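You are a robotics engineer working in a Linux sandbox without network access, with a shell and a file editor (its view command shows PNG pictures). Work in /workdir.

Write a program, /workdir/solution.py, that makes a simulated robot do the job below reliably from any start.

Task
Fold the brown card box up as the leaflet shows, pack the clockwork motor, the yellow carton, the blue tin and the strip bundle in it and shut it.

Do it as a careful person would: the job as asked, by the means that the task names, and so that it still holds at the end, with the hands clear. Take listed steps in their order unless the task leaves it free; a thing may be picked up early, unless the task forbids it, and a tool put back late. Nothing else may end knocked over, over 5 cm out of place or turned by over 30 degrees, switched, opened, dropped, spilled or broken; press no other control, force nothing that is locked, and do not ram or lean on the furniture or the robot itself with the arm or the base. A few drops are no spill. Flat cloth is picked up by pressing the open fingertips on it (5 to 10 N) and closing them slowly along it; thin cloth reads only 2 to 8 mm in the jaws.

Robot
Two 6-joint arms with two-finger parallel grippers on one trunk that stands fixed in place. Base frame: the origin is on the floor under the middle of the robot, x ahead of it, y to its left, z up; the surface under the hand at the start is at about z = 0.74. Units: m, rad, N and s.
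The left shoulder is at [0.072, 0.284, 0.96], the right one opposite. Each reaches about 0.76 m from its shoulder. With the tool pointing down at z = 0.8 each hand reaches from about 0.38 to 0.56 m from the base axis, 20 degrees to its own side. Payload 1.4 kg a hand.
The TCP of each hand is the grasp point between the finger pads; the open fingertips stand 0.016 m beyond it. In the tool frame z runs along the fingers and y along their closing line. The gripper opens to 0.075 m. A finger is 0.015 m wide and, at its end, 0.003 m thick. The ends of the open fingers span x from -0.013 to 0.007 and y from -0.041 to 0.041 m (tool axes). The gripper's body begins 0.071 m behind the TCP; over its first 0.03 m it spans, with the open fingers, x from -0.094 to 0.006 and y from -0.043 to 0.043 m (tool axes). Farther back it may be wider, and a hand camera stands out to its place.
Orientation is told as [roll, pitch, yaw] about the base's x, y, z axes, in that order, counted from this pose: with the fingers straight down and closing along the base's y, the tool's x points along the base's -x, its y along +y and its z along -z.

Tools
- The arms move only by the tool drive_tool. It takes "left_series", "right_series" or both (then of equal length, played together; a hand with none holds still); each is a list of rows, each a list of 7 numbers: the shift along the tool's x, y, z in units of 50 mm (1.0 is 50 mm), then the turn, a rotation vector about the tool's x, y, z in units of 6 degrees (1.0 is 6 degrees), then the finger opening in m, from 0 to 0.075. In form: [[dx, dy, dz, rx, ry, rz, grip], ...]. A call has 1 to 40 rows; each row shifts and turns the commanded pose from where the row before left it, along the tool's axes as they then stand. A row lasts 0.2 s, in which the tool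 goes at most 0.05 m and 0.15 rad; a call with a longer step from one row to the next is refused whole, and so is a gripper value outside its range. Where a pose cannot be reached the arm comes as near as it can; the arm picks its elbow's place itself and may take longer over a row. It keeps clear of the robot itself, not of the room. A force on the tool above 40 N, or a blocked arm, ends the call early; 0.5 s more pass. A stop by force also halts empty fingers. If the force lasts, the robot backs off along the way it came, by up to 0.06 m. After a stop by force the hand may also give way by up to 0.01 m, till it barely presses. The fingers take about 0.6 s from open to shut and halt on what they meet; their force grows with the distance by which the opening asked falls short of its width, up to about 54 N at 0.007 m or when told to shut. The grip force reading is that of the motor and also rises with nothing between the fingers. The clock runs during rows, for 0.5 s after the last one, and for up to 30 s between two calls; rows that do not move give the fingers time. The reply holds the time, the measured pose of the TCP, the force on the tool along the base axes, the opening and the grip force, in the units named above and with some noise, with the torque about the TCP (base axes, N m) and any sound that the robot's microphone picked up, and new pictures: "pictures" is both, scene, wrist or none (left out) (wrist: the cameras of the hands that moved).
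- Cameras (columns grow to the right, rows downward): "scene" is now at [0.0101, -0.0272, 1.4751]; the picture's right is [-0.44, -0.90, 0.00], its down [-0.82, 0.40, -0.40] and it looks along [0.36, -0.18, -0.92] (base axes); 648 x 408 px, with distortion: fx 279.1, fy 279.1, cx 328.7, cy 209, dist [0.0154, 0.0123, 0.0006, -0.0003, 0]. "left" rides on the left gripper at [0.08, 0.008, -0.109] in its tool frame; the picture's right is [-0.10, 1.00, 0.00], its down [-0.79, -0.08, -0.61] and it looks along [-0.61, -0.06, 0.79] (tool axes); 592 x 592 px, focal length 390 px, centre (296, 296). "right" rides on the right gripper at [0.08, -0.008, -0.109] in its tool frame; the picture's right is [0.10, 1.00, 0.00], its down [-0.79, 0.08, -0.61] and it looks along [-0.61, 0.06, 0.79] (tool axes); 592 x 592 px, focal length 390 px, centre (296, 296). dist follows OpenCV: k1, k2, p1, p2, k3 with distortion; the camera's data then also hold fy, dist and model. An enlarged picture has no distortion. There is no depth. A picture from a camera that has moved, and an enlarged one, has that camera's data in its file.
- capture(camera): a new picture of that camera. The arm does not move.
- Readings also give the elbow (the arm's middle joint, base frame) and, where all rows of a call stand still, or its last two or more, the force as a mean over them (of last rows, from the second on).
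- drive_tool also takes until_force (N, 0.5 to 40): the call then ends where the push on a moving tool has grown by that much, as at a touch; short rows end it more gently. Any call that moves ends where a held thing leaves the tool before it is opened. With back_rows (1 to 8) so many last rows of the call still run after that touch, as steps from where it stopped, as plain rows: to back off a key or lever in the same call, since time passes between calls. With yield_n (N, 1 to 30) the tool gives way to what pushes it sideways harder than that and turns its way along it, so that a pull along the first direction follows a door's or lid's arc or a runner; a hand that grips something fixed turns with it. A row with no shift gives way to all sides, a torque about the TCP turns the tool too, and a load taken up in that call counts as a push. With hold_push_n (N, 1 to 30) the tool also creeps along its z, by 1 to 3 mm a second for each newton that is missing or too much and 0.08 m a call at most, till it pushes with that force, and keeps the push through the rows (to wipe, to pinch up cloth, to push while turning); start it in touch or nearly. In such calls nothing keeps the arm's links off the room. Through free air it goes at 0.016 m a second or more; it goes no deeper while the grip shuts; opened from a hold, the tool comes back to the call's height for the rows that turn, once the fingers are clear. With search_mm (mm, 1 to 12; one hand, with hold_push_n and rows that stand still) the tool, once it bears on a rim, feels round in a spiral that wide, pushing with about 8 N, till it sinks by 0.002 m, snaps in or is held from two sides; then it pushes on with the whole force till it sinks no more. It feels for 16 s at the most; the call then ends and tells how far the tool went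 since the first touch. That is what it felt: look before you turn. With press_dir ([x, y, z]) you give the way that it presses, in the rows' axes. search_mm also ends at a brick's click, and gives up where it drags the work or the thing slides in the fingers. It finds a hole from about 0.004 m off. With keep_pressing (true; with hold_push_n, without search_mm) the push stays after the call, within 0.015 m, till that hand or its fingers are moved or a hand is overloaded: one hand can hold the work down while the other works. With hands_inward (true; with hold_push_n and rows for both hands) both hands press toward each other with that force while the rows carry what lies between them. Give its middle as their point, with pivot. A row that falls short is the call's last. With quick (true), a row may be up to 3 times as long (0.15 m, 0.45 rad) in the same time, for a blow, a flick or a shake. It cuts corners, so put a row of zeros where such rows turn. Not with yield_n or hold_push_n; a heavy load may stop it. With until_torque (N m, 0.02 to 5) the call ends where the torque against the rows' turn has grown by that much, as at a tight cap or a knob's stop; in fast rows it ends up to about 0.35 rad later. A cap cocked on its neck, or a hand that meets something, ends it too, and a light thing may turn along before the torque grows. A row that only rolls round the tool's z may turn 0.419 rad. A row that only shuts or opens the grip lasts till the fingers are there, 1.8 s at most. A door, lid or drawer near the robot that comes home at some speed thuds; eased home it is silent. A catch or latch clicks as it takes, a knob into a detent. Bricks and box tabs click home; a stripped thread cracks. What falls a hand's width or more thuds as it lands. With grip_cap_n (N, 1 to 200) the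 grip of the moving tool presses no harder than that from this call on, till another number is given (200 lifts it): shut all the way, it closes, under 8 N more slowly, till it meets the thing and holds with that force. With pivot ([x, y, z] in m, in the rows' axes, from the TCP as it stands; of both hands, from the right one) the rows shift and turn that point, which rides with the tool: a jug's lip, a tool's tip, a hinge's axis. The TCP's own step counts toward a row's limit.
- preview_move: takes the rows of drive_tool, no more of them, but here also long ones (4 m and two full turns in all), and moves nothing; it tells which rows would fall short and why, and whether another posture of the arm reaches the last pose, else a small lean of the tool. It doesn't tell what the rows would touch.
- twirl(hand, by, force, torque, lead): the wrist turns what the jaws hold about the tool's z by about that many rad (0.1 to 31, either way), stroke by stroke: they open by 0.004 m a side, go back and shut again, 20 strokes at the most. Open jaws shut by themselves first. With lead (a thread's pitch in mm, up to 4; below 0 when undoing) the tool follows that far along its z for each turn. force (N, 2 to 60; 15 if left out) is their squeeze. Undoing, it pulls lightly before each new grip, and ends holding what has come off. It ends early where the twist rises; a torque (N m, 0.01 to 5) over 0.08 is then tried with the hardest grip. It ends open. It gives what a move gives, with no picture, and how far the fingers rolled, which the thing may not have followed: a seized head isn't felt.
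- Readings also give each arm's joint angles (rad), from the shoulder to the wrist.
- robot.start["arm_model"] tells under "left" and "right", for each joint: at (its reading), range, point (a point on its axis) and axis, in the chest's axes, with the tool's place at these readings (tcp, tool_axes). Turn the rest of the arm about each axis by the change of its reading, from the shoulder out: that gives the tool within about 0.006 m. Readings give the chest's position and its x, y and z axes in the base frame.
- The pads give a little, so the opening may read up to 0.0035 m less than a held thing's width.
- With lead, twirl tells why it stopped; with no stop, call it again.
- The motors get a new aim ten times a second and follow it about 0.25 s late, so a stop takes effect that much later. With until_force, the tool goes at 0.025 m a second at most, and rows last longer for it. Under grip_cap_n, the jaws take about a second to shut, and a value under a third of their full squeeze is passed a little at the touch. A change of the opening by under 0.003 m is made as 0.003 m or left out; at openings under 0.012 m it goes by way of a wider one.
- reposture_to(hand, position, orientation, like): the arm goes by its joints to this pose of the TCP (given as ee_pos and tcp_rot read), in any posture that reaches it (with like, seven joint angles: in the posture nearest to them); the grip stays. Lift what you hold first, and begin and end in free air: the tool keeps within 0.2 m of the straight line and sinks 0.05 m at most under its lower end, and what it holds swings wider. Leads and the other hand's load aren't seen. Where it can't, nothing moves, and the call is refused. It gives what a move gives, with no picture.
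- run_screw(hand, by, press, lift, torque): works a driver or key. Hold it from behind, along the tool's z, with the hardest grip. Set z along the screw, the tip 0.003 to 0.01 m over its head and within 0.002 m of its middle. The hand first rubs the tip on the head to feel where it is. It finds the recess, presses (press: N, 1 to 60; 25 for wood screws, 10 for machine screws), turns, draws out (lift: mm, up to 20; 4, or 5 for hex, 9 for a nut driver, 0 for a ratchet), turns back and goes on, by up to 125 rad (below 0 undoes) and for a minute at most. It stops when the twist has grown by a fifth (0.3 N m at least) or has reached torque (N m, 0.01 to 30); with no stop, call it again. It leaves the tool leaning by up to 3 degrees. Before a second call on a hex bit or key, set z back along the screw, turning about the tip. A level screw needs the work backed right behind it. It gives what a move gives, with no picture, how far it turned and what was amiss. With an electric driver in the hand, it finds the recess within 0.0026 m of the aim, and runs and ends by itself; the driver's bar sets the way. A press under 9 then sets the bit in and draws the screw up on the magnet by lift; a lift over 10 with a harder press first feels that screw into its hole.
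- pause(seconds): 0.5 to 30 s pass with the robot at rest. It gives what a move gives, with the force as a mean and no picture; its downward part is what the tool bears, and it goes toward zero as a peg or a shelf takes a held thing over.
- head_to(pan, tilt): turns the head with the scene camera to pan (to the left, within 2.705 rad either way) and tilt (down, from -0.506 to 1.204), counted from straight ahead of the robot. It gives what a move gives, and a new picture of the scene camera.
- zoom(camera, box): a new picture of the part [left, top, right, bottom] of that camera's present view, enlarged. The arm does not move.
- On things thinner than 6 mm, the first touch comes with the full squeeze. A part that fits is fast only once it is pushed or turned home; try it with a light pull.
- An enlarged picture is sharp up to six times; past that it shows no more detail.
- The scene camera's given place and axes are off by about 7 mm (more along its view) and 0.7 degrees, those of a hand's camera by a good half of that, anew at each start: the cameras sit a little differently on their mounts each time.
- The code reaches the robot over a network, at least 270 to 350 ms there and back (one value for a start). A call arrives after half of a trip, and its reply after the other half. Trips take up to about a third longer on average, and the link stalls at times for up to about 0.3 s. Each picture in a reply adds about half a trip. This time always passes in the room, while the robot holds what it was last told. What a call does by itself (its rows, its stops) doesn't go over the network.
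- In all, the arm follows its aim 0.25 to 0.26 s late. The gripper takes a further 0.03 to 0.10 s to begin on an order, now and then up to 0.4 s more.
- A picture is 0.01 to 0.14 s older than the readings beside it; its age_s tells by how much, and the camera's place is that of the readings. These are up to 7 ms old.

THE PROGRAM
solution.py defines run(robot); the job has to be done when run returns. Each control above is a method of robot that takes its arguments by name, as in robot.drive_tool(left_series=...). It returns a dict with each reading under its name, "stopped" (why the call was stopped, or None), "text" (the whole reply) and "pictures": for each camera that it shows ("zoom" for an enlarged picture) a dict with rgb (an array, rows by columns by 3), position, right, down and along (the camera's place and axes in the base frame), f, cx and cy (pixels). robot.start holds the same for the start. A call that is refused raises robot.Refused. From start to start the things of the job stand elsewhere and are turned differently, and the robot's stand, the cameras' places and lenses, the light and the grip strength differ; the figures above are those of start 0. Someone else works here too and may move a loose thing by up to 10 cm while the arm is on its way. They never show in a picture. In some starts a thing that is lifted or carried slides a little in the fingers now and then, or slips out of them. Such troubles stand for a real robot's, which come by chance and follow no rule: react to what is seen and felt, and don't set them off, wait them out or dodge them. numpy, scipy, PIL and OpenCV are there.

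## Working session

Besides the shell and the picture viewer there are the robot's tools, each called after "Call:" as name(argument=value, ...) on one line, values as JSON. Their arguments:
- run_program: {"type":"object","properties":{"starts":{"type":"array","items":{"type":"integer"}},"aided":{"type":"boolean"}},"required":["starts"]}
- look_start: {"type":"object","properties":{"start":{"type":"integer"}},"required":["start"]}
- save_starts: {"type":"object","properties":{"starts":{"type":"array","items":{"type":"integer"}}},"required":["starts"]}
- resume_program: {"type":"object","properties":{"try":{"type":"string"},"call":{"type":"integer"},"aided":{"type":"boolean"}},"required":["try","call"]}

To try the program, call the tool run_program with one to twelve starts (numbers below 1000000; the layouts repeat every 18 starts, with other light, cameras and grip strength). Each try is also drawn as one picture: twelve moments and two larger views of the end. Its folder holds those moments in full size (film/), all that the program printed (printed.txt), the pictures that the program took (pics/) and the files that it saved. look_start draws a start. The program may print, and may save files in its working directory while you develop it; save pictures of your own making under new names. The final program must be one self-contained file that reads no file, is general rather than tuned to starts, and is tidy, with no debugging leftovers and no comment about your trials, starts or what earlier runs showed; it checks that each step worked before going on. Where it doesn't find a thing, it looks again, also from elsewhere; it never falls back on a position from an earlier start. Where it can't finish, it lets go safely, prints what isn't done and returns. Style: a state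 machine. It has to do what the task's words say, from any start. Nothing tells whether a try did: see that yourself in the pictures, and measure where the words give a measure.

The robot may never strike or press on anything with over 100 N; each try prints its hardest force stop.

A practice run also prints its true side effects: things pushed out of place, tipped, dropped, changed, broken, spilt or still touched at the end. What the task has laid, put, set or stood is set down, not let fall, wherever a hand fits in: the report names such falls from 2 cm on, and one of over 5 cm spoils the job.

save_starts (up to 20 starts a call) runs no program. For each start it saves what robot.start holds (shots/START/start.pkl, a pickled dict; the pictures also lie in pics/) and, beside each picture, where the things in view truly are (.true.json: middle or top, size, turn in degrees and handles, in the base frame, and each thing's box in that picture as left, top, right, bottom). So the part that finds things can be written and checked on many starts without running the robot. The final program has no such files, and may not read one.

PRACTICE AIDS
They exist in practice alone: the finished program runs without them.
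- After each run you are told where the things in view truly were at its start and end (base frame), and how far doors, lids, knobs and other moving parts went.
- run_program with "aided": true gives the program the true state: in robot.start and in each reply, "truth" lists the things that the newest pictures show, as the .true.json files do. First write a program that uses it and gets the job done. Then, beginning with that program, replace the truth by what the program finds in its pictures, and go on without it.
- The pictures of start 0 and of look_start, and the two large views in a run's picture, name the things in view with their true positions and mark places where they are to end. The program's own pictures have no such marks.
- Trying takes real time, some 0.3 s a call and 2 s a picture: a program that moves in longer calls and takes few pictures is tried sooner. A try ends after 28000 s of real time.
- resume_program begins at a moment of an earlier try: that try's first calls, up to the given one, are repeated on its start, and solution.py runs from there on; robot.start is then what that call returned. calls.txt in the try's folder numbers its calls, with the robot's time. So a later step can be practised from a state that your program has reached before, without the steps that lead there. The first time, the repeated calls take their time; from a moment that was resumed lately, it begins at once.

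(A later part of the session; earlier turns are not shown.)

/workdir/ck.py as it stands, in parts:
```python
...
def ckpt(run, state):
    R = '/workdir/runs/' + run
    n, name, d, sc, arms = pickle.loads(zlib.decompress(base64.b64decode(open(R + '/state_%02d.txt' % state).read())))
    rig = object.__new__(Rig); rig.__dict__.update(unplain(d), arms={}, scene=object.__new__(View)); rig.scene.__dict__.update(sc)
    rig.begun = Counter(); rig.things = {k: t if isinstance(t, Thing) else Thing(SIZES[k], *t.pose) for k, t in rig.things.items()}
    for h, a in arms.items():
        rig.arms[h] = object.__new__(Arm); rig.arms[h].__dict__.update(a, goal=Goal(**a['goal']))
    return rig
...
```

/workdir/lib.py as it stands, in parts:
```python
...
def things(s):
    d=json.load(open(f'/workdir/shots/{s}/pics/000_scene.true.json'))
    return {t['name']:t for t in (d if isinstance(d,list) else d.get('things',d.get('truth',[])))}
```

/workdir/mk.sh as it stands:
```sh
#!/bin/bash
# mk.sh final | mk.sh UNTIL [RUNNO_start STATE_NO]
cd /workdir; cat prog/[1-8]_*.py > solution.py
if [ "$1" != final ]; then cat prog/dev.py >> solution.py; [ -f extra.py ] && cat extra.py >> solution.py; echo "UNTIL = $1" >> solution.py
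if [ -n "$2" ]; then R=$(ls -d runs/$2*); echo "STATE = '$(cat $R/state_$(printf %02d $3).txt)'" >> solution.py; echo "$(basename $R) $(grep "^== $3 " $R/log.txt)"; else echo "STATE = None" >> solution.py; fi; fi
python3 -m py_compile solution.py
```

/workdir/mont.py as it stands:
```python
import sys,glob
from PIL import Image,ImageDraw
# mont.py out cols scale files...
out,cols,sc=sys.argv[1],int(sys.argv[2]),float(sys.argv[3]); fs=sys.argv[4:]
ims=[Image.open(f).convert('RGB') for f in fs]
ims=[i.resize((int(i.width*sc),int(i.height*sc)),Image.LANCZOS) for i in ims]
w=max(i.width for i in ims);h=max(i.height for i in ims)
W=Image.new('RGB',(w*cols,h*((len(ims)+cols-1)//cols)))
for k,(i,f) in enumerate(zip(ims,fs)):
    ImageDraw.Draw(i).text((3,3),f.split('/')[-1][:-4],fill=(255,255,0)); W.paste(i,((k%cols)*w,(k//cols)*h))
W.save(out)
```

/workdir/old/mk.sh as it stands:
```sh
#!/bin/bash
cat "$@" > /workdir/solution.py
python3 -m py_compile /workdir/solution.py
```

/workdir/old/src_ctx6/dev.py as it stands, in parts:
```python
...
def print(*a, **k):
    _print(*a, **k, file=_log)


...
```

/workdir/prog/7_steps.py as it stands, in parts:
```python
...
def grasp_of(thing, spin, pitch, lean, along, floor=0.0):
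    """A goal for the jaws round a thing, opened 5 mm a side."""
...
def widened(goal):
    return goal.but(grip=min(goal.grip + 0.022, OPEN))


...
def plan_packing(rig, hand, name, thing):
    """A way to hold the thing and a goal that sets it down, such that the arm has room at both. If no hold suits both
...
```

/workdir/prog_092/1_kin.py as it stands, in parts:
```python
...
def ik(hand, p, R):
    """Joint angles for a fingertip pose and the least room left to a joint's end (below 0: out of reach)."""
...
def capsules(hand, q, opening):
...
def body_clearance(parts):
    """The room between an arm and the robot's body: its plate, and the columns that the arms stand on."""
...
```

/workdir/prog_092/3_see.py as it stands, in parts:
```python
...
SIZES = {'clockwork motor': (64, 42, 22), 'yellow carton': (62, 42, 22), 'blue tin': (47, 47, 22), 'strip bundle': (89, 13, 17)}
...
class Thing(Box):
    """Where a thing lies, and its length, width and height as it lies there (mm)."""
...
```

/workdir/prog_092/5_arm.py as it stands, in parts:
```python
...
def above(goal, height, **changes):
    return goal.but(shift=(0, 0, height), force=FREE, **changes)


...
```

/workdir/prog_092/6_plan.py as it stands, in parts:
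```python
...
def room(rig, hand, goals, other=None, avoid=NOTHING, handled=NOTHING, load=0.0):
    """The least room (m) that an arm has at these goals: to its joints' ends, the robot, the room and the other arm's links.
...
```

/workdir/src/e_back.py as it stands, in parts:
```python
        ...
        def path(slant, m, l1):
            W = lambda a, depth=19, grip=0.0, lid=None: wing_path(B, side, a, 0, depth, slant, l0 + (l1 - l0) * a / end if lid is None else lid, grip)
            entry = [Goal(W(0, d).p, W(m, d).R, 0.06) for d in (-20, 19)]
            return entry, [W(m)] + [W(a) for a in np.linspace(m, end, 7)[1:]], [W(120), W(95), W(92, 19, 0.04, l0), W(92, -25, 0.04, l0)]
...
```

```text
truly, at the start (base frame, m): brown card box middle [0.474, -0.092, 0.741], turned 155.0 degrees; clockwork motor middle [0.515, -0.587, 0.751], turned 120.0 degrees; brown card box inside top [0.473, -0.094, 0.743], turned 155.0 degrees; yellow carton middle [0.685, 0.217, 0.751], turned 146.0 degrees; blue tin middle [0.379, 0.229, 0.751], turned -150.0 degrees; strip bundle middle [0.406, -0.441, 0.748], turned -151.0 degrees; brown card box right lid wing middle [0.285, -0.244, 0.741], turned to 0.0 degrees (shut 90.0, open 0.0); brown card box right back ear middle [0.321, -0.14, 0.741], turned to 0.0 degrees (shut 90.0, open 0.0); brown card box lid middle [0.385, -0.286, 0.741], turned to 0.0 degrees (shut 90.0, open 0.0); brown card box back wall middle [0.428, -0.191, 0.741], turned to -0.0 degrees (shut 90.0, open 0.0); brown card box lid flap middle [0.343, -0.376, 0.741], turned to 0.0 degrees (shut 90.0, open 0.0); brown card box right side middle [0.366, -0.042, 0.741], turned to 0.0 degrees (shut 90.0, open 0.0); brown card box right front ear middle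 [0.411, 0.055, 0.741], turned to -0.0 degrees (shut 90.0, open 0.0); brown card box left lid wing middle [0.482, -0.334, 0.741], turned to 0.0 degrees (shut 90.0, open 0.0); brown card box left back ear middle [0.537, -0.24, 0.741], turned to 0.0 degrees (shut 90.0, open 0.0); brown card box left side middle [0.582, -0.142, 0.741], turned to -0.0 degrees (shut 90.0, open 0.0)
truly, at the end (base frame, m): brown card box middle [0.436, 0.048, 0.741], turned 171.0 degrees; clockwork motor middle [0.464, 0.009, 0.754], turned 172.0 degrees; yellow carton middle [0.395, 0.021, 0.754], turned 171.0 degrees; blue tin middle [0.475, 0.071, 0.754], turned -89.0 degrees; brown card box wall top middle [0.448, 0.126, 0.797], turned to 83.6 degrees (shut 90.0, open 0.0); brown card box front wall middle [0.449, 0.129, 0.769], turned to 89.5 degrees (shut 90.0, open 0.0); brown card box inner wall middle [0.448, 0.122, 0.77], turned to 95.6 degrees (shut 90.0, open 0.0); brown card box lid flap middle [0.447, 0.117, 0.767], turned to 85.3 degrees (shut 90.0, open 0.0); brown card box right side middle [0.345, 0.063, 0.769], turned to 89.7 degrees (shut 90.0, open 0.0); brown card box right lid wing middle [0.35, 0.057, 0.772], turned to 92.2 degrees (shut 90.0, open 0.0); brown card box lid middle [0.435, 0.041, 0.793], turned to 94.6 degrees (shut 90.0, open 0.0)
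truly, parts that move: brown card box right lid wing turns from 90 (shut) to 0 (open) degrees: 0 at the start, 0 to 155.1 on the way, 92.2 at the end; brown card box right back ear turns from 90 (shut) to 0 (open) degrees: 0 at the start, -30.9 to 163.9 on the way, 90.3 at the end; brown card box lid turns from 90 (shut) to 0 (open) degrees: 0 at the start, -0.4 to 94.6 on the way, 94.6 at the end; brown card box back wall turns from 90 (shut) to 0 (open) degrees: -0 at the start, -0.1 to 90.5 on the way, 87.9 at the end; brown card box lid flap turns from 90 (shut) to 0 (open) degrees: 0 at the start, -23.1 to 132.7 on the way, 85.3 at the end; brown card box right side turns from 90 (shut) to 0 (open) degrees: 0 at the start, 0 to 147.8 on the way, 89.7 at the end; brown card box right front ear turns from 90 (shut) to 0 (open) degrees: -0 at the start, -31 to 154.6 on the way, 89.6 at the end; brown card box left lid wing turns from 90 (shut) to 0 (open) degrees: 0 at the start, 0 to 155.7 on the way, 92.7 at the end
The box is folded, packed and shut.

start 113: the program ran to its end; ended at 1237 s after 512 calls; force stops 0; side effects: none; picture: runs/094_start113/film.png
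truly, at the start (base frame, m): brown card box middle [0.406, -0.016, 0.741], turned -170.0 degrees; clockwork motor middle [0.646, -0.328, 0.751], turned 173.0 degrees; brown card box inside top [0.406, -0.018, 0.743], turned -170.0 degrees; yellow carton middle [0.293, 0.322, 0.751], turned 83.0 degrees; blue tin middle [0.36, 0.245, 0.751], turned 101.0 degrees; strip bundle middle [0.418, -0.434, 0.748], turned 124.0 degrees; brown card box right front ear middle [0.27, 0.069, 0.741], turned to -0.0 degrees (shut 90.0, open 0.0); brown card box front wall middle [0.387, 0.091, 0.741], turned to -0.0 degrees (shut 90.0, open 0.0); brown card box wall top middle [0.382, 0.122, 0.741], turned to -0.0 degrees (shut 90.0, open 0.0); brown card box inner wall middle [0.377, 0.152, 0.741], turned to -0.0 degrees (shut 90.0, open 0.0); brown card box right side middle [0.288, -0.037, 0.741], turned to 0.0 degrees (shut 90.0, open 0.0); brown card box right back ear middle [0.307, -0.143, 0.741], turned to 0.0 degrees (shut 90.0, open 0.0); brown card box left front ear middle [0.505, 0.11, 0.741], turned to -0.0 degrees (shut 90.0, open 0.0); brown card box back wall middle [0.425, -0.124, 0.741], turned to -0.0 degrees (shut 90.0, open 0.0); brown card box right lid wing middle [0.336, -0.248, 0.741], turned to 0.0 degrees (shut 90.0, open 0.0); brown card box left side middle [0.523, 0.004, 0.741], turned to 0.0 degrees (shut 90.0, open 0.0)
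truly, at the end (base frame, m): brown card box middle [0.435, 0.041, 0.741], turned 169.0 degrees; blue tin middle [0.475, 0.069, 0.754], turned -120.0 degrees; brown card box wall top middle [0.45, 0.118, 0.797], turned to 84.6 degrees (shut 90.0, open 0.0); brown card box front wall middle [0.45, 0.121, 0.769], turned to 89.5 degrees (shut 90.0, open 0.0); brown card box inner wall middle [0.449, 0.114, 0.77], turned to 94.6 degrees (shut 90.0, open 0.0); brown card box lid flap middle [0.448, 0.11, 0.769], turned to 86.2 degrees (shut 90.0, open 0.0); brown card box right side middle [0.345, 0.058, 0.769], turned to 89.7 degrees (shut 90.0, open 0.0); brown card box right lid wing middle [0.349, 0.053, 0.773], turned to 91.5 degrees (shut 90.0, open 0.0); brown card box lid middle [0.434, 0.034, 0.794], turned to 93.6 degrees (shut 90.0, open 0.0)
truly, parts that move: brown card box right front ear turns from 90 (shut) to 0 (open) degrees: -0 at the start, -40.3 to 154 on the way, 89.6 at the end; brown card box front wall turns from 90 (shut) to 0 (open) degrees: -0 at the start, -0 to 90.5 on the way, 89.5 at the end; brown card box wall top turns from 90 (shut) to 0 (open) degrees: -0 at the start, -0.1 to 97.3 on the way, 84.6 at the end; brown card box inner wall turns from 90 (shut) to 0 (open) degrees: -0 at the start, -0 to 109.7 on the way, 94.6 at the end; brown card box right side turns from 90 (shut) to 0 (open) degrees: 0 at the start, 0 to 150.2 on the way, 89.7 at the end; brown card box right back ear turns from 90 (shut) to 0 (open) degrees: 0 at the start, -40.2 to 156.4 on the way, 89.4 at the end; brown card box left front ear turns from 90 (shut) to 0 (open) degrees: -0 at the start, -27.9 to 149.8 on the way, 89.6 at the end; brown card box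 back wall turns from 90 (shut) to 0 (open) degrees: -0 at the start, -0 to 90.5 on the way, 87.9 at the end
The box is folded, packed and shut.

start 116: the program ran to its end; ended at 1191 s after 509 calls; force stops 0; side effects: none; picture: runs/094_start116/film.png
truly, at the start (base frame, m): brown card box middle [0.35, -0.035, 0.741], turned -172.0 degrees; clockwork motor middle [0.425, -0.527, 0.751], turned 76.0 degrees; brown card box inside top [0.35, -0.037, 0.743], turned -172.0 degrees; yellow carton middle [0.348, 0.237, 0.751], turned -16.0 degrees; blue tin middle [0.436, 0.315, 0.751], turned 154.0 degrees; strip bundle middle [0.287, -0.477, 0.748], turned 47.0 degrees; brown card box front wall middle [0.335, 0.073, 0.741], turned to -0.0 degrees (shut 90.0, open 0.0); brown card box wall top middle [0.33, 0.104, 0.741], turned to -0.0 degrees (shut 90.0, open 0.0); brown card box inner wall middle [0.326, 0.134, 0.741], turned to -0.0 degrees (shut 90.0, open 0.0); brown card box right lid wing middle [0.272, -0.265, 0.741], turned to 0.0 degrees (shut 90.0, open 0.0); brown card box lid middle [0.379, -0.247, 0.741], turned to 0.0 degrees (shut 90.0, open 0.0); brown card box right back ear middle [0.246, -0.158, 0.741], turned to 0.0 degrees (shut 90.0, open 0.0); brown card box back wall middle [0.364, -0.144, 0.741], turned to -0.0 degrees (shut 90.0, open 0.0); brown card box right front ear middle [0.217, 0.055, 0.741], turned to -0.0 degrees (shut 90.0, open 0.0); brown card box left front ear middle [0.453, 0.088, 0.741], turned to -0.0 degrees (shut 90.0, open 0.0); brown card box lid flap middle [0.392, -0.345, 0.741], turned to 0.0 degrees (shut 90.0, open 0.0)
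truly, at the end (base frame, m): brown card box middle [0.431, 0.042, 0.741], turned 171.0 degrees; blue tin middle [0.468, 0.067, 0.754], turned 30.0 degrees; brown card box wall top middle [0.444, 0.119, 0.797], turned to 83.3 degrees (shut 90.0, open 0.0); brown card box front wall middle [0.444, 0.122, 0.769], turned to 89.5 degrees (shut 90.0, open 0.0); brown card box inner wall middle [0.443, 0.115, 0.77], turned to 95.9 degrees (shut 90.0, open 0.0); brown card box lid flap middle [0.442, 0.111, 0.768], turned to 85.5 degrees (shut 90.0, open 0.0); brown card box right side middle [0.341, 0.056, 0.769], turned to 89.7 degrees (shut 90.0, open 0.0); brown card box right lid wing middle [0.345, 0.051, 0.772], turned to 91.8 degrees (shut 90.0, open 0.0); brown card box lid middle [0.43, 0.035, 0.794], turned to 94.3 degrees (shut 90.0, open 0.0)
truly, parts that move: brown card box front wall turns from 90 (shut) to 0 (open) degrees: -0 at the start, -0 to 90.6 on the way, 89.5 at the end; brown card box wall top turns from 90 (shut) to 0 (open) degrees: -0 at the start, -0.1 to 97 on the way, 83.3 at the end; brown card box inner wall turns from 90 (shut) to 0 (open) degrees: -0 at the start, -0 to 110.4 on the way, 95.9 at the end; brown card box right lid wing turns from 90 (shut) to 0 (open) degrees: 0 at the start, 0 to 154.2 on the way, 91.8 at the end; brown card box lid turns from 90 (shut) to 0 (open) degrees: 0 at the start, -1.9 to 94.4 on the way, 94.3 at the end; brown card box right back ear turns from 90 (shut) to 0 (open) degrees: 0 at the start, -27.9 to 156 on the way, 90.1 at the end; brown card box back wall turns from 90 (shut) to 0 (open) degrees: -0 at the start, -0 to 90.5 on the way, 87.8 at the end; brown card box right front ear turns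 from 90 (shut) to 0 (open) degrees: -0 at the start, -27.9 to 154.5 on the way, 89.6 at the end
The box is folded, packed and shut.

start 117: the program ran to its end; ended at 1235 s after 503 calls; force stops 0; side effects: none; picture: runs/094_start117/film.png
truly, at the start (base frame, m): brown card box middle [0.414, -0.032, 0.741], turned 142.0 degrees; clockwork motor middle [0.542, -0.395, 0.751], turned -101.0 degrees; brown card box inside top [0.413, -0.033, 0.743], turned 142.0 degrees; yellow carton middle [0.356, 0.219, 0.751], turned 70.0 degrees; blue tin middle [0.267, 0.185, 0.751], turned 165.0 degrees; strip bundle middle [0.323, -0.539, 0.748], turned 106.0 degrees; brown card box right side middle [0.32, 0.041, 0.741], turned to 0.0 degrees (shut 90.0, open 0.0); brown card box right back ear middle [0.254, -0.044, 0.741], turned to 0.0 degrees (shut 90.0, open 0.0); brown card box right front ear middle [0.386, 0.126, 0.741], turned to -0.0 degrees (shut 90.0, open 0.0); brown card box back wall middle [0.347, -0.118, 0.741], turned to -0.0 degrees (shut 90.0, open 0.0); brown card box right lid wing middle [0.196, -0.137, 0.741], turned to 0.0 degrees (shut 90.0, open 0.0); brown card box front wall middle [0.481, 0.054, 0.741], turned to -0.0 degrees (shut 90.0, open 0.0); brown card box wall top middle [0.5, 0.079, 0.741], turned to -0.0 degrees (shut 90.0, open 0.0); brown card box lid middle [0.283, -0.201, 0.741], turned to 0.0 degrees (shut 90.0, open 0.0); brown card box inner wall middle [0.518, 0.103, 0.741], turned to -0.0 degrees (shut 90.0, open 0.0); brown card box left side middle [0.508, -0.105, 0.741], turned to -0.0 degrees (shut 90.0, open 0.0)
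truly, at the end (base frame, m): brown card box middle [0.425, 0.079, 0.741], turned 169.0 degrees; blue tin middle [0.401, 0.115, 0.754], turned -65.0 degrees; brown card box right front ear middle [0.378, 0.167, 0.769], turned to 89.6 degrees (shut 90.0, open 0.0); brown card box wall top middle [0.44, 0.156, 0.797], turned to 85.0 degrees (shut 90.0, open 0.0); brown card box front wall middle [0.44, 0.159, 0.769], turned to 89.5 degrees (shut 90.0, open 0.0); brown card box inner wall middle [0.439, 0.152, 0.77], turned to 94.2 degrees (shut 90.0, open 0.0); brown card box lid flap middle [0.438, 0.148, 0.767], turned to 85.4 degrees (shut 90.0, open 0.0); brown card box right side middle [0.335, 0.096, 0.769], turned to 89.7 degrees (shut 90.0, open 0.0); brown card box right lid wing middle [0.339, 0.09, 0.772], turned to 92.0 degrees (shut 90.0, open 0.0); brown card box lid middle [0.424, 0.072, 0.793], turned to 94.4 degrees (shut 90.0, open 0.0); brown card box right back ear middle [0.349, 0.013, 0.769], turned to 89.5 degrees (shut 90.0, open 0.0); brown card box left lid wing middle [0.509, 0.058, 0.772], turned to 92.1 degrees (shut 90.0, open 0.0)
truly, parts that move: brown card box right side turns from 90 (shut) to 0 (open) degrees: 0 at the start, 0 to 147 on the way, 89.7 at the end; brown card box right back ear turns from 90 (shut) to 0 (open) degrees: 0 at the start, -27.9 to 155.4 on the way, 89.5 at the end; brown card box right front ear turns from 90 (shut) to 0 (open) degrees: -0 at the start, -27.9 to 152.9 on the way, 89.6 at the end; brown card box back wall turns from 90 (shut) to 0 (open) degrees: -0 at the start, -0 to 90.5 on the way, 87.7 at the end; brown card box right lid wing turns from 90 (shut) to 0 (open) degrees: 0 at the start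, 0 to 154.5 on the way, 92 at the end; brown card box front wall turns from 90 (shut) to 0 (open) degrees: -0 at the start, -0 to 90.6 on the way, 89.5 at the end; brown card box wall top turns from 90 (shut) to 0 (open) degrees: -0 at the start, -0.1 to 97.3 on the way, 85 at the end; brown card box lid turns from 90 (shut) to 0 (open) degrees: 0 at the start, -1.2 to 94.5 on the way, 94.4 at the end
The box is folded, packed and shut.

start 119: the program ran to its end; ended at 1152 s after 505 calls; force stops 0; side effects: none; picture: runs/094_start119/film.png
truly, at the start (base frame, m): brown card box middle [0.433, -0.061, 0.741], turned 167.0 degrees; clockwork motor middle [0.604, -0.539, 0.751], turned 133.0 degrees; brown card box inside top [0.433, -0.062, 0.743], turned 167.0 degrees; yellow carton middle [0.35, 0.217, 0.751], turned -5.0 degrees; blue tin middle [0.625, 0.297, 0.751], turned -56.0 degrees; strip bundle middle [0.471, -0.432, 0.748], turned 170.0 degrees; brown card box right front ear middle [0.341, 0.071, 0.741], turned to -0.0 degrees (shut 90.0, open 0.0); brown card box right side middle [0.317, -0.034, 0.741], turned to -0.0 degrees (shut 90.0, open 0.0); brown card box front wall middle [0.457, 0.046, 0.741], turned to -0.0 degrees (shut 90.0, open 0.0); brown card box wall top middle [0.464, 0.076, 0.741], turned to -0.0 degrees (shut 90.0, open 0.0); brown card box inner wall middle [0.471, 0.106, 0.741], turned to -0.0 degrees (shut 90.0, open 0.0); brown card box right back ear middle [0.294, -0.139, 0.741], turned to 0.0 degrees (shut 90.0, open 0.0); brown card box lid flap middle [0.365, -0.366, 0.741], turned to 0.0 degrees (shut 90.0, open 0.0); brown card box back wall middle [0.409, -0.167, 0.741], turned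 to -0.0 degrees (shut 90.0, open 0.0); brown card box left front ear middle [0.573, 0.018, 0.741], turned to -0.0 degrees (shut 90.0, open 0.0); brown card box left side middle [0.55, -0.087, 0.741], turned to -0.0 degrees (shut 90.0, open 0.0)
truly, at the end (base frame, m): brown card box middle [0.434, 0.043, 0.741], turned 171.0 degrees; blue tin middle [0.411, 0.078, 0.754], turned -23.0 degrees; brown card box wall top middle [0.445, 0.12, 0.797], turned to 85.3 degrees (shut 90.0, open 0.0); brown card box front wall middle [0.446, 0.123, 0.769], turned to 89.5 degrees (shut 90.0, open 0.0); brown card box inner wall middle [0.445, 0.116, 0.77], turned to 93.9 degrees (shut 90.0, open 0.0); brown card box lid flap middle [0.444, 0.112, 0.767], turned to 85.5 degrees (shut 90.0, open 0.0); brown card box right side middle [0.343, 0.056, 0.769], turned to 89.7 degrees (shut 90.0, open 0.0); brown card box right lid wing middle [0.348, 0.051, 0.772], turned to 91.8 degrees (shut 90.0, open 0.0); brown card box lid middle [0.432, 0.036, 0.793], turned to 94.3 degrees (shut 90.0, open 0.0)
truly, parts that move: brown card box right front ear turns from 90 (shut) to 0 (open) degrees: -0 at the start, -30.9 to 152.8 on the way, 89.6 at the end; brown card box right side turns from 90 (shut) to 0 (open) degrees: -0 at the start, -0 to 147.8 on the way, 89.7 at the end; brown card box front wall turns from 90 (shut) to 0 (open) degrees: -0 at the start, -0 to 90.4 on the way, 89.5 at the end; brown card box wall top turns from 90 (shut) to 0 (open) degrees: -0 at the start, -0.1 to 96.8 on the way, 85.3 at the end; brown card box inner wall turns from 90 (shut) to 0 (open) degrees: -0 at the start, -0 to 109 on the way, 93.9 at the end; brown card box right back ear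 turns from 90 (shut) to 0 (open) degrees: 0 at the start, -30.9 to 163 on the way, 91.2 at the end; brown card box lid flap turns from 90 (shut) to 0 (open) degrees: 0 at the start, -20.4 to 132.5 on the way, 85.5 at the end; brown card box back wall turns from 90 (shut) to 0 (open) degrees: -0 at the start, -0 to 90.5 on the way, 87.9 at the end
The box is folded, packed and shut.

start 120: the program ran to its end; ended at 1237 s after 513 calls; force stops 0; side effects: none; picture: runs/094_start120/film.png
truly, at the start (base frame, m): brown card box middle [0.423, -0.047, 0.741], turned -169.0 degrees; clockwork motor middle [0.651, -0.41, 0.751], turned -14.0 degrees; brown card box inside top [0.424, -0.048, 0.743], turned -169.0 degrees; yellow carton middle [0.348, 0.287, 0.751], turned 140.0 degrees; blue tin middle [0.572, 0.221, 0.751], turned 120.0 degrees; strip bundle middle [0.583, -0.527, 0.748], turned -20.0 degrees; brown card box inner wall middle [0.389, 0.12, 0.741], turned to -0.0 degrees (shut 90.0, open 0.0); brown card box wall top middle [0.395, 0.091, 0.741], turned to -0.0 degrees (shut 90.0, open 0.0); brown card box right front ear middle [0.285, 0.035, 0.741], turned to -0.0 degrees (shut 90.0, open 0.0); brown card box front wall middle [0.401, 0.06, 0.741], turned to -0.0 degrees (shut 90.0, open 0.0); brown card box right side middle [0.306, -0.071, 0.741], turned to 0.0 degrees (shut 90.0, open 0.0); brown card box left front ear middle [0.518, 0.082, 0.741], turned to -0.0 degrees (shut 90.0, open 0.0); brown card box left side middle [0.54, -0.023, 0.741], turned to 0.0 degrees (shut 90.0, open 0.0); brown card box right back ear middle [0.328, -0.176, 0.741], turned to 0.0 degrees (shut 90.0, open 0.0); brown card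 box right lid wing middle [0.36, -0.281, 0.741], turned to 0.0 degrees (shut 90.0, open 0.0); brown card box back wall middle [0.445, -0.154, 0.741], turned to -0.0 degrees (shut 90.0, open 0.0)
truly, at the end (base frame, m): brown card box middle [0.433, 0.044, 0.741], turned 170.0 degrees; blue tin middle [0.472, 0.068, 0.754], turned -44.0 degrees; brown card box wall top middle [0.447, 0.121, 0.797], turned to 83.3 degrees (shut 90.0, open 0.0); brown card box front wall middle [0.448, 0.124, 0.769], turned to 89.5 degrees (shut 90.0, open 0.0); brown card box inner wall middle [0.447, 0.117, 0.77], turned to 95.9 degrees (shut 90.0, open 0.0); brown card box lid flap middle [0.446, 0.113, 0.767], turned to 85.4 degrees (shut 90.0, open 0.0); brown card box right side middle [0.343, 0.06, 0.769], turned to 89.7 degrees (shut 90.0, open 0.0); brown card box right lid wing middle [0.348, 0.055, 0.772], turned to 91.9 degrees (shut 90.0, open 0.0); brown card box lid middle [0.432, 0.037, 0.793], turned to 94.5 degrees (shut 90.0, open 0.0)
truly, parts that move: brown card box inner wall turns from 90 (shut) to 0 (open) degrees: -0 at the start, -0 to 109.1 on the way, 95.9 at the end; brown card box wall top turns from 90 (shut) to 0 (open) degrees: -0 at the start, -0 to 96.9 on the way, 83.3 at the end; brown card box right front ear turns from 90 (shut) to 0 (open) degrees: -0 at the start, -30.8 to 155.1 on the way, 89.6 at the end; brown card box front wall turns from 90 (shut) to 0 (open) degrees: -0 at the start, -0 to 90.6 on the way, 89.5 at the end; brown card box right side turns from 90 (shut) to 0 (open) degrees: 0 at the start, 0 to 147.7 on the way, 89.7 at the end; brown card box left front ear turns from 90 (shut) to 0 (open) degrees: -0 at the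 start, -27.9 to 150.8 on the way, 89.6 at the end; brown card box left side turns from 90 (shut) to 0 (open) degrees: 0 at the start, 0 to 147 on the way, 89.7 at the end; brown card box right back ear turns from 90 (shut) to 0 (open) degrees: 0 at the start, -30.8 to 159.7 on the way, 90.4 at the end
The box is folded, packed and shut.

start 121: the program ran to its end; ended at 1247 s after 537 calls; force stops 0; side effects: spares strips was dropped, not set down; strip bundle was let fall 5 cm into its place; picture: runs/094_start121/film.png
truly, at the start (base frame, m): brown card box middle [0.294, 0.02, 0.741], turned -167.0 degrees; clockwork motor middle [0.274, -0.438, 0.751], turned -30.0 degrees; brown card box inside top [0.294, 0.019, 0.743], turned -167.0 degrees; yellow carton middle [0.433, 0.264, 0.751], turned -171.0 degrees; blue tin middle [0.311, 0.328, 0.751], turned 4.0 degrees; brown card box front wall middle [0.268, 0.127, 0.741], turned to -0.0 degrees (shut 90.0, open 0.0); brown card box left side middle [0.41, 0.048, 0.741], turned to 0.0 degrees (shut 90.0, open 0.0); brown card box left front ear middle [0.385, 0.152, 0.741], turned to -0.0 degrees (shut 90.0, open 0.0); brown card box wall top middle [0.261, 0.157, 0.741], turned to -0.0 degrees (shut 90.0, open 0.0); brown card box inner wall middle [0.254, 0.186, 0.741], turned to -0.0 degrees (shut 90.0, open 0.0); brown card box back wall middle [0.319, -0.086, 0.741], turned to -0.0 degrees (shut 90.0, open 0.0); brown card box right side middle [0.178, -0.007, 0.741], turned to 0.0 degrees (shut 90.0, open 0.0); brown card box lid middle [0.343, -0.187, 0.741], turned to 0.0 degrees (shut 90.0, open 0.0); brown card box left back ear middle [0.434, -0.057, 0.741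], turned to 0.0 degrees (shut 90.0, open 0.0); brown card box right lid wing middle [0.239, -0.216, 0.741], turned to 0.0 degrees (shut 90.0, open 0.0); brown card box right back ear middle [0.203, -0.112, 0.741], turned to 0.0 degrees (shut 90.0, open 0.0)
truly, at the end (base frame, m): brown card box middle [0.412, 0.036, 0.741], turned 175.0 degrees; clockwork motor middle [0.373, 0.006, 0.754], turned -6.0 degrees; brown card box inside top [0.411, 0.034, 0.743], turned 175.0 degrees; yellow carton middle [0.442, 0.003, 0.754], turned 173.0 degrees; blue tin middle [0.448, 0.065, 0.754], turned -106.0 degrees; strip bundle middle [0.169, -0.496, 0.746], turned 150.0 degrees; brown card box lid flap middle [0.385, -0.246, 0.809], turned to 76.2 degrees (shut 90.0, open 0.0); brown card box wall top middle [0.419, 0.114, 0.797], turned to 85.0 degrees (shut 90.0, open 0.0); brown card box right lid wing middle [0.306, -0.163, 0.788], turned to 92.3 degrees (shut 90.0, open 0.0); brown card box front wall middle [0.419, 0.117, 0.769], turned to 89.5 degrees (shut 90.0, open 0.0); brown card box inner wall middle [0.419, 0.11, 0.77], turned to 94.3 degrees (shut 90.0, open 0.0); brown card box lid middle [0.392, -0.174, 0.766], turned to 9.9 degrees (shut 90.0, open 0.0); brown card box left lid wing middle [0.477, -0.179, 0.788], turned to 92.7 degrees (shut 90.0, open 0.0); brown card box right side middle [0.32, 0.045, 0.769], turned to 89.1 degrees (shut 90.0, open 0.0)
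truly, parts that move: brown card box front wall turns from 90 (shut) to 0 (open) degrees: -0 at the start, -0.8 to 90.6 on the way, 89.5 at the end; brown card box left side turns from 90 (shut) to 0 (open) degrees: 0 at the start, 0 to 147.4 on the way, 89.1 at the end; brown card box left front ear turns from 90 (shut) to 0 (open) degrees: -0 at the start, -29.2 to 159.9 on the way, 89.6 at the end; brown card box wall top turns from 90 (shut) to 0 (open) degrees: -0 at the start, -0 to 97.3 on the way, 85 at the end; brown card box inner wall turns from 90 (shut) to 0 (open) degrees: -0 at the start, -0 to 108.7 on the way, 94.3 at the end; brown card box back wall turns from 90 (shut) to 0 (open) degrees: -0 at the start, -0 to 28.1 on the way, 5.2 at the end; brown card box right side turns from 90 (shut) to 0 (open) degrees: 0 at the start, 0 to 147.3 on the way, 89.1 at the end; brown card box lid turns from 90 (shut) to 0 (open) degrees: 0 at the start, -2.1 to 57 on the way, 9.9 at the end
pack the strip bundle: a move was cut short: stopped in row 4 (right hand): the held thing left the tool; the commanded pose is now the measured one
pack the strip bundle: the jaws did not get the strip bundle
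pack the strip bundle: a finger has landed on the strip bundle
pack the strip bundle: a finger has landed on the strip bundle
pack the strip bundle: a finger has landed on the strip bundle
Not done: pack the strip bundle, tuck in the near back ear, tuck in the far back ear, shut the lid, press the lid home.

start 123: the program ran to its end; ended at 1203 s after 500 calls; force stops 0; side effects: none; picture: runs/094_start123/film.png
truly, at the start (base frame, m): brown card box middle [0.453, 0.123, 0.741], turned 174.0 degrees; clockwork motor middle [0.454, -0.298, 0.751], turned 84.0 degrees; brown card box inside top [0.453, 0.121, 0.743], turned 174.0 degrees; yellow carton middle [0.294, 0.391, 0.751], turned 88.0 degrees; blue tin middle [0.412, 0.488, 0.751], turned 62.0 degrees; strip bundle middle [0.297, -0.243, 0.748], turned -63.0 degrees; brown card box right lid wing middle [0.324, -0.082, 0.741], turned to 0.0 degrees (shut 90.0, open 0.0); brown card box lid middle [0.432, -0.089, 0.741], turned to 0.0 degrees (shut 90.0, open 0.0); brown card box right back ear middle [0.324, 0.028, 0.741], turned to 0.0 degrees (shut 90.0, open 0.0); brown card box lid flap middle [0.422, -0.188, 0.741], turned to 0.0 degrees (shut 90.0, open 0.0); brown card box right front ear middle [0.345, 0.242, 0.741], turned to -0.0 degrees (shut 90.0, open 0.0); brown card box back wall middle [0.442, 0.014, 0.741], turned to -0.0 degrees (shut 90.0, open 0.0); brown card box right side middle [0.334, 0.135, 0.741], turned to 0.0 degrees (shut 90.0, open 0.0); brown card box front wall middle [0.464, 0.232, 0.741], turned to -0.0 degrees (shut 90.0, open 0.0); brown card box wall top middle [0.467, 0.262, 0.741], turned to -0.0 degrees (shut 90.0, open 0.0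); brown card box left lid wing middle [0.539, -0.104, 0.741], turned to 0.0 degrees (shut 90.0, open 0.0)
truly, at the end (base frame, m): brown card box middle [0.43, 0.047, 0.741], turned 172.0 degrees; blue tin middle [0.467, 0.077, 0.754], turned 159.0 degrees; brown card box wall top middle [0.441, 0.124, 0.797], turned to 85.7 degrees (shut 90.0, open 0.0); brown card box front wall middle [0.442, 0.128, 0.769], turned to 89.5 degrees (shut 90.0, open 0.0); brown card box inner wall middle [0.441, 0.121, 0.77], turned to 93.6 degrees (shut 90.0, open 0.0); brown card box lid flap middle [0.44, 0.116, 0.767], turned to 85.2 degrees (shut 90.0, open 0.0); brown card box right side middle [0.339, 0.06, 0.769], turned to 89.7 degrees (shut 90.0, open 0.0); brown card box right lid wing middle [0.344, 0.055, 0.772], turned to 91.8 degrees (shut 90.0, open 0.0); brown card box lid middle [0.429, 0.04, 0.793], turned to 94.6 degrees (shut 90.0, open 0.0)
truly, parts that move: brown card box right lid wing turns from 90 (shut) to 0 (open) degrees: 0 at the start, 0 to 154.1 on the way, 91.8 at the end; brown card box lid turns from 90 (shut) to 0 (open) degrees: 0 at the start, -2.2 to 94.6 on the way, 94.6 at the end; brown card box right back ear turns from 90 (shut) to 0 (open) degrees: 0 at the start, -31.6 to 155.2 on the way, 90 at the end; brown card box lid flap turns from 90 (shut) to 0 (open) degrees: 0 at the start, -20.1 to 133.7 on the way, 85.2 at the end; brown card box right front ear turns from 90 (shut) to 0 (open) degrees: -0 at the start, -31.7 to 156.6 on the way, 89.6 at the end; brown card box back wall turns from 90 (shut) to 0 (open) degrees: -0 at the start, -0 to 90.5 on the way, 87.9 at the end; brown card box right side turns from 90 (shut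) to 0 (open) degrees: 0 at the start, 0 to 148 on the way, 89.7 at the end; brown card box front wall turns from 90 (shut) to 0 (open) degrees: -0 at the start, -0 to 90.7 on the way, 89.5 at the end
The box is folded, packed and shut.

start 124: the program ran to its end; ended at 1292 s after 544 calls; force stops 0; side effects: none; picture: runs/094_start124/film.png
truly, at the start (base frame, m): brown card box middle [0.267, -0.003, 0.741], turned -161.0 degrees; clockwork motor middle [0.311, -0.465, 0.751], turned -18.0 degrees; brown card box inside top [0.267, -0.005, 0.743], turned -161.0 degrees; yellow carton middle [0.507, 0.234, 0.751], turned -34.0 degrees; blue tin middle [0.284, 0.291, 0.751], turned 38.0 degrees; strip bundle middle [0.198, -0.368, 0.748], turned -123.0 degrees; brown card box left front ear middle [0.343, 0.138, 0.741], turned to -0.0 degrees (shut 90.0, open 0.0); brown card box left side middle [0.379, 0.037, 0.741], turned to 0.0 degrees (shut 90.0, open 0.0); brown card box front wall middle [0.231, 0.1, 0.741], turned to -0.0 degrees (shut 90.0, open 0.0); brown card box wall top middle [0.22, 0.129, 0.741], turned to -0.0 degrees (shut 90.0, open 0.0); brown card box inner wall middle [0.21, 0.158, 0.741], turned to -0.0 degrees (shut 90.0, open 0.0); brown card box left back ear middle [0.415, -0.065, 0.741], turned to 0.0 degrees (shut 90.0, open 0.0); brown card box back wall middle [0.303, -0.106, 0.741], turned to -0.0 degrees (shut 90.0, open 0.0); brown card box lid middle [0.338, -0.204, 0.741], turned to 0.0 degrees (shut 90.0, open 0.0); brown card box right lid wing middle [0.237, -0.243, 0.741], turned to 0.0 degrees (shut 90.0, open 0.0); brown card box right back ear middle [0.19, -0.144, 0.741], turned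 to 0.0 degrees (shut 90.0, open 0.0)
truly, at the end (base frame, m): brown card box middle [0.433, 0.044, 0.741], turned 171.0 degrees; blue tin middle [0.47, 0.072, 0.754], turned 139.0 degrees; brown card box wall top middle [0.446, 0.122, 0.797], turned to 87.0 degrees (shut 90.0, open 0.0); brown card box front wall middle [0.446, 0.125, 0.769], turned to 89.5 degrees (shut 90.0, open 0.0); brown card box inner wall middle [0.445, 0.118, 0.77], turned to 92.2 degrees (shut 90.0, open 0.0); brown card box lid flap middle [0.445, 0.114, 0.768], turned to 85.5 degrees (shut 90.0, open 0.0); brown card box right side middle [0.343, 0.059, 0.769], turned to 89.7 degrees (shut 90.0, open 0.0); brown card box right lid wing middle [0.347, 0.054, 0.772], turned to 90.6 degrees (shut 90.0, open 0.0); brown card box lid middle [0.432, 0.037, 0.794], turned to 94.3 degrees (shut 90.0, open 0.0)
truly, parts that move: brown card box left front ear turns from 90 (shut) to 0 (open) degrees: -0 at the start, -27.9 to 156.4 on the way, 89.6 at the end; brown card box left side turns from 90 (shut) to 0 (open) degrees: 0 at the start, 0 to 146.9 on the way, 91.4 at the end; brown card box front wall turns from 90 (shut) to 0 (open) degrees: -0 at the start, -0 to 90.7 on the way, 89.5 at the end; brown card box wall top turns from 90 (shut) to 0 (open) degrees: -0 at the start, -0.1 to 97.5 on the way, 87 at the end; brown card box inner wall turns from 90 (shut) to 0 (open) degrees: -0 at the start, -0 to 101.7 on the way, 92.2 at the end; brown card box left back ear turns from 90 (shut) to 0 (open) degrees: 0 at the start, -27.9 to 164.3 on the way, 94.7 at the end; brown card box back wall turns from 90 (shut) to 0 (open) degrees: -0 at the start, -0.6 to 90.5 on the way, 87.9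 at the end; brown card box lid turns from 90 (shut) to 0 (open) degrees: 0 at the start, 0 to 94.4 on the way, 94.3 at the end
The box is folded, packed and shut.
```

View /workdir/runs/094_start121/film.png

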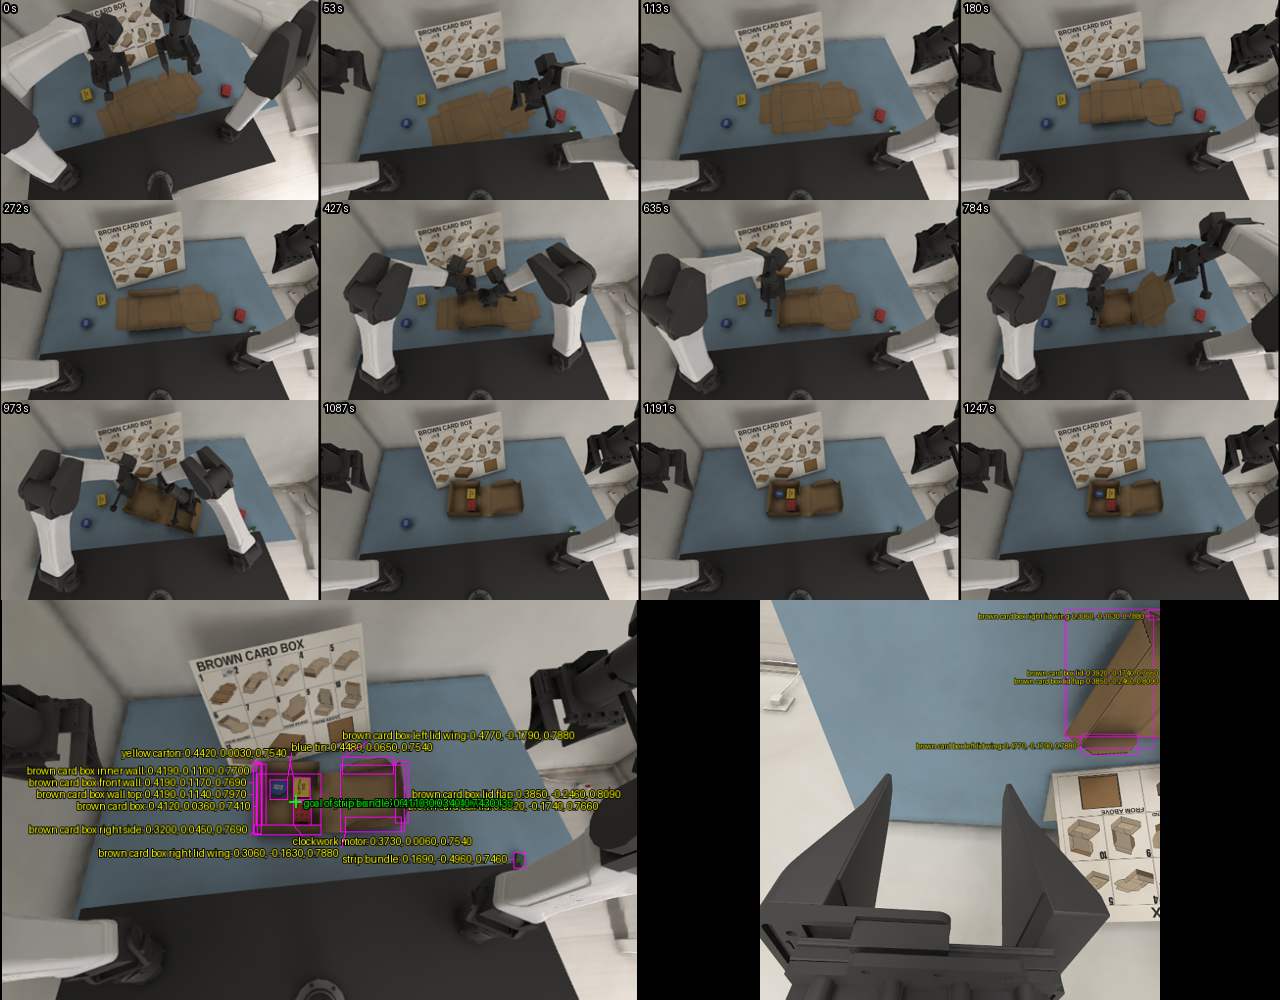

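```bash
cd /workdir && cp -r prog prog_094 && cp solution.py solution_094.py; tail -75 runs/094_start121/calls.txt | cut -c1-150; ls runs/094_start121/pics | grep png | tail -30 | tr '\n' ' '
```

```text
463 1102.8 s drive_tool
464 1103.2 s capture
465 1105.9 s drive_tool
466 1110.0 s drive_tool
467 1111.7 s drive_tool
468 1116.9 s drive_tool
469 1118.6 s drive_tool
470 1120.2 s drive_tool
471 1121.9 s drive_tool
472 1123.6 s drive_tool
473 1126.8 s drive_tool
474 1127.9 s reposture_to
475 1128.2 s zoom
476 1130.6 s capture
477 1131.1 s zoom
478 1131.7 s zoom
479 1133.9 s capture
480 1134.5 s zoom
481 1141.5 s drive_tool
482 1141.8 s capture
483 1144.6 s drive_tool
484 1149.1 s drive_tool
485 1150.8 s drive_tool
486 1152.9 s drive_tool
487 1154.5 s drive_tool
488 1155.8 s drive_tool
489 1157.1 s drive_tool
490 1161.3 s drive_tool
491 1162.5 s reposture_to
492 1162.9 s zoom
493 1164.6 s capture
494 1165.1 s zoom
495 1170.7 s drive_tool
496 1171.1 s capture
497 1173.7 s drive_tool
498 1178.4 s drive_tool
499 1180.1 s drive_tool
500 1181.7 s drive_tool
501 1183.0 s drive_tool
502 1184.4 s drive_tool
503 1187.6 s drive_tool
504 1188.7 s reposture_to
505 1189.1 s zoom
506 1190.8 s capture
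507 1191.3 s zoom
508 1197.7 s drive_tool
509 1198.0 s capture
510 1200.7 s drive_tool
511 1202.2 s drive_tool
512 1203.5 s drive_tool
513 1207.0 s drive_tool
514 1208.1 s reposture_to
515 1208.4 s zoom
516 1210.2 s capture
517 1210.9 s zoom
518 1216.2 s drive_tool
519 1216.6 s capture
520 1219.3 s drive_tool
521 1220.8 s drive_tool
522 1222.1 s drive_tool
523 1225.5 s drive_tool
524 1226.5 s reposture_to
525 1226.9 s zoom
526 1228.4 s capture
527 1228.9 s zoom
528 1234.3 s drive_tool
529 1234.7 s capture
530 1237.4 s drive_tool
531 1238.9 s drive_tool
532 1240.1 s drive_tool
533 1243.2 s drive_tool
534 1244.3 s reposture_to
535 1244.6 s zoom
536 1246.3 s capture
537 1246.8 s zoom
513_zoom.png 514_scene.png 515_zoom.png 517_left.png 528_zoom.png 529_scene.png 530_zoom.png 531_zoom.png 532_scene.png 533_zoom.png 535_right.png 545_zoom.png 546_scene.png 547_zoom.png 549_right.png 558_zoom.png 559_scene.png 560_zoom.png 562_right.png 568_zoom.png 569_scene.png 570_zoom.png 572_right.png 578_zoom.png 579_scene.png 580_zoom.png 582_right.png 588_zoom.png 589_scene.png 590_zoom.png 
```

```bash
cd /workdir/runs/094_start121/pics && python3 /workdir/mont.py /tmp/m.png 3 0.7 535_right.png 549_right.png 562_right.png 572_right.png 582_right.png 590_zoom.png; cd /workdir; grep -l "" runs/*start{13,31,49,67,85,103}/state_21.txt 2>/dev/null
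```

```text
runs/077_start49/state_21.txt
runs/078_start67/state_21.txt
runs/092_start103/state_21.txt
```

View /tmp/m.png

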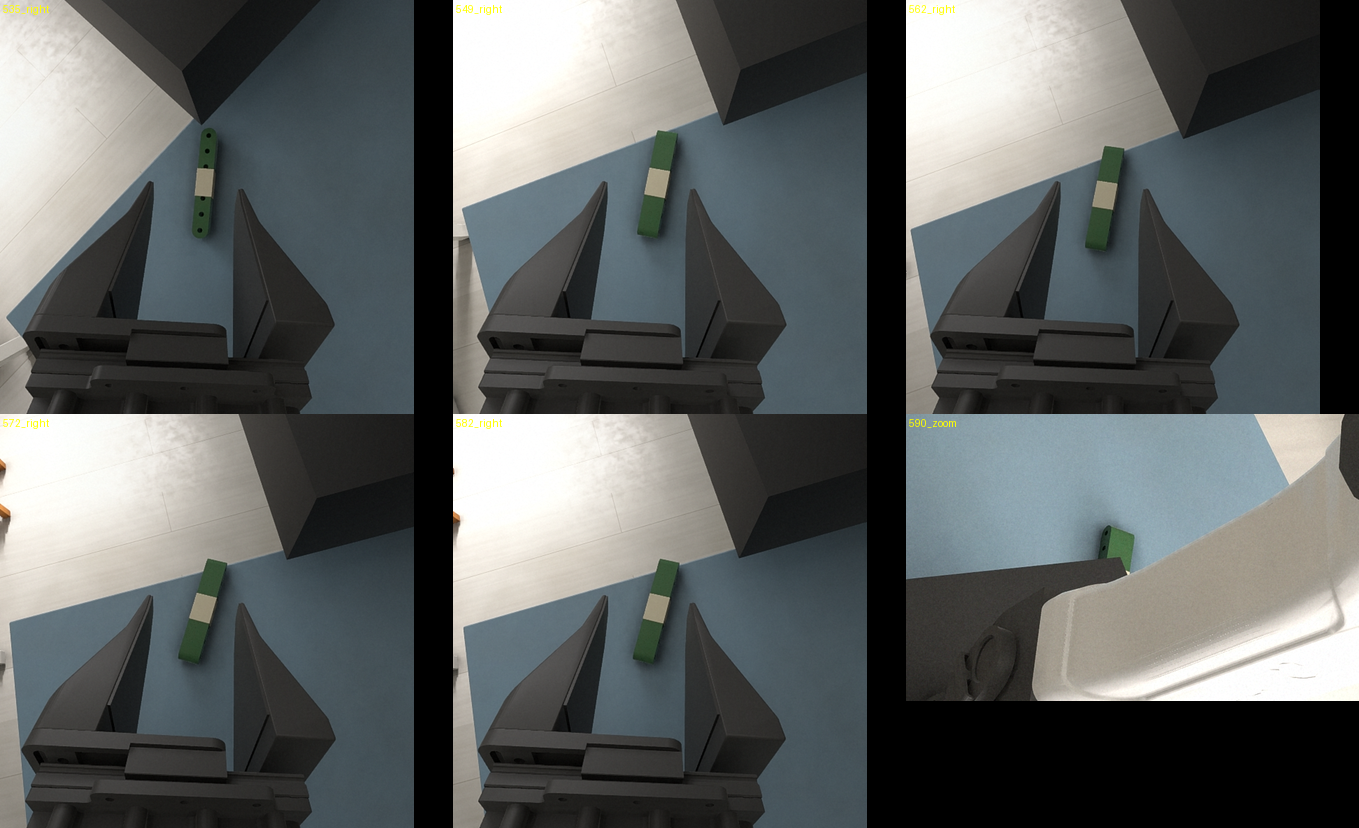

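```bash
cd /workdir && ./mk.sh 99 && cat > /tmp/t2.py <<'E'
import sys; sys.path.insert(0,'/workdir')
from ck import *
rig=ckpt('092_start103',21); name='strip bundle'
for pose in ((0.169,-0.496,150),(0.175,-0.476,146),(0.186,-0.455,121)):
    th=Thing(SIZES[name],*pose); rig.things[name]=th
    hold,put=plan_packing(rig,'right',name,th)
    g=widened(grasp_of(th,*hold)); q,play=ik('right',g.p,g.R)
    print(pose,hold,q,play,room(rig,'right',[g]),room(rig,'right',[above(g,.08)]),body_clearance(capsules('right',q,g.grip)))
    for h in ((180,0,0,0),(180,16,0,0),(180,32,0,0),(180,48,0,0),(0,0,0,0),(0,-24,0,0)):
        g=widened(grasp_of(th,*h)); q,play=ik('right',g.p,g.R); print('   ',h,q,round(play,2),round(body_clearance(capsules('right',q,g.grip)),3))
E
python3 /tmp/t2.py
```

```text
(0.169, -0.496, 150) (180, 48, -16, -22.5) [-0.693  1.134  1.486  1.318  1.974 -0.123] 0.2167728686073449 0.00022052757689572898 0.00039435611906732913 0.00790940784645353
    (180, 0, 0, 0) [-0.982  0.371  2.4    0.37   1.571 -0.459] 0.65 -0.034
    (180, 16, 0, 0) [-0.913  0.592  2.126  0.683  1.676 -0.375] 0.85 -0.021
    (180, 32, 0, 0) [-0.867  0.842  1.836  0.995  1.75  -0.294] 0.54 -0.021
    (180, 48, 0, 0) [-0.837  1.113  1.528  1.314  1.802 -0.214] 0.22 -0.019
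    (0, 0, 0, 0) [-1.174  0.181  2.692  0.268  1.571  2.491] -0.43 -0.064
    (0, -24, 0, 0) [-0.992  0.435  2.302  0.783  1.755  2.709] -0.65 -0.04
(0.175, -0.476, 146) (180, 40, -16, -22.5) [-0.678  0.995  1.659  1.165  1.904 -0.069] 0.36978349141640887 0.0022777768521399285 0.00249883951177266 0.009557874026688095
    (180, 0, 0, 0) [-0.928  0.34   2.451  0.35   1.571 -0.335] 0.6 -0.034
    (180, 16, 0, 0) [-0.875  0.57   2.169  0.671  1.647 -0.271] 0.86 -0.016
    (180, 32, 0, 0) [-0.84   0.825  1.877  0.984  1.701 -0.21 ] 0.55 -0.016
    (180, 48, 0, 0) [-0.818  1.096  1.571  1.299  1.737 -0.152] 0.24 -0.014
    (0, 0, 0, 0) [-1.084  0.13   2.761  0.251  1.571  2.651] -0.59 -0.061
    (0, -24, 0, 0) [-0.935  0.409  2.35   0.78   1.708  2.827] -0.77 -0.04
(0.186, -0.455, 121) (180, 40, -16, -22.5) [-0.817  1.04   1.571  1.264  1.71   0.164] 0.2714443994845628 -0.002347969860054139 -0.002196637823125314 0.00608163601928558
    (180, 0, 0, 0) [-0.912  0.319  2.486  0.337  1.571  0.117] 0.57 -0.034
    (180, 16, 0, 0) [-0.932  0.558  2.195  0.667  1.544  0.094] 0.86 -0.013
    (180, 32, 0, 0) [-0.944  0.817  1.898  0.983  1.525  0.073] 0.55 -0.011
    (180, 48, 0, 0) [-0.952  1.089  1.593  1.296  1.513  0.052] 0.24 -0.01
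    (0, 0, 0, 0) [-0.852  0.086  2.815  0.24   1.571 -2.964] -0.9 -0.05
    (0, -24, 0, 0) [-0.91   0.392  2.382  0.783  1.522 -3.032] -0.97 -0.031
```

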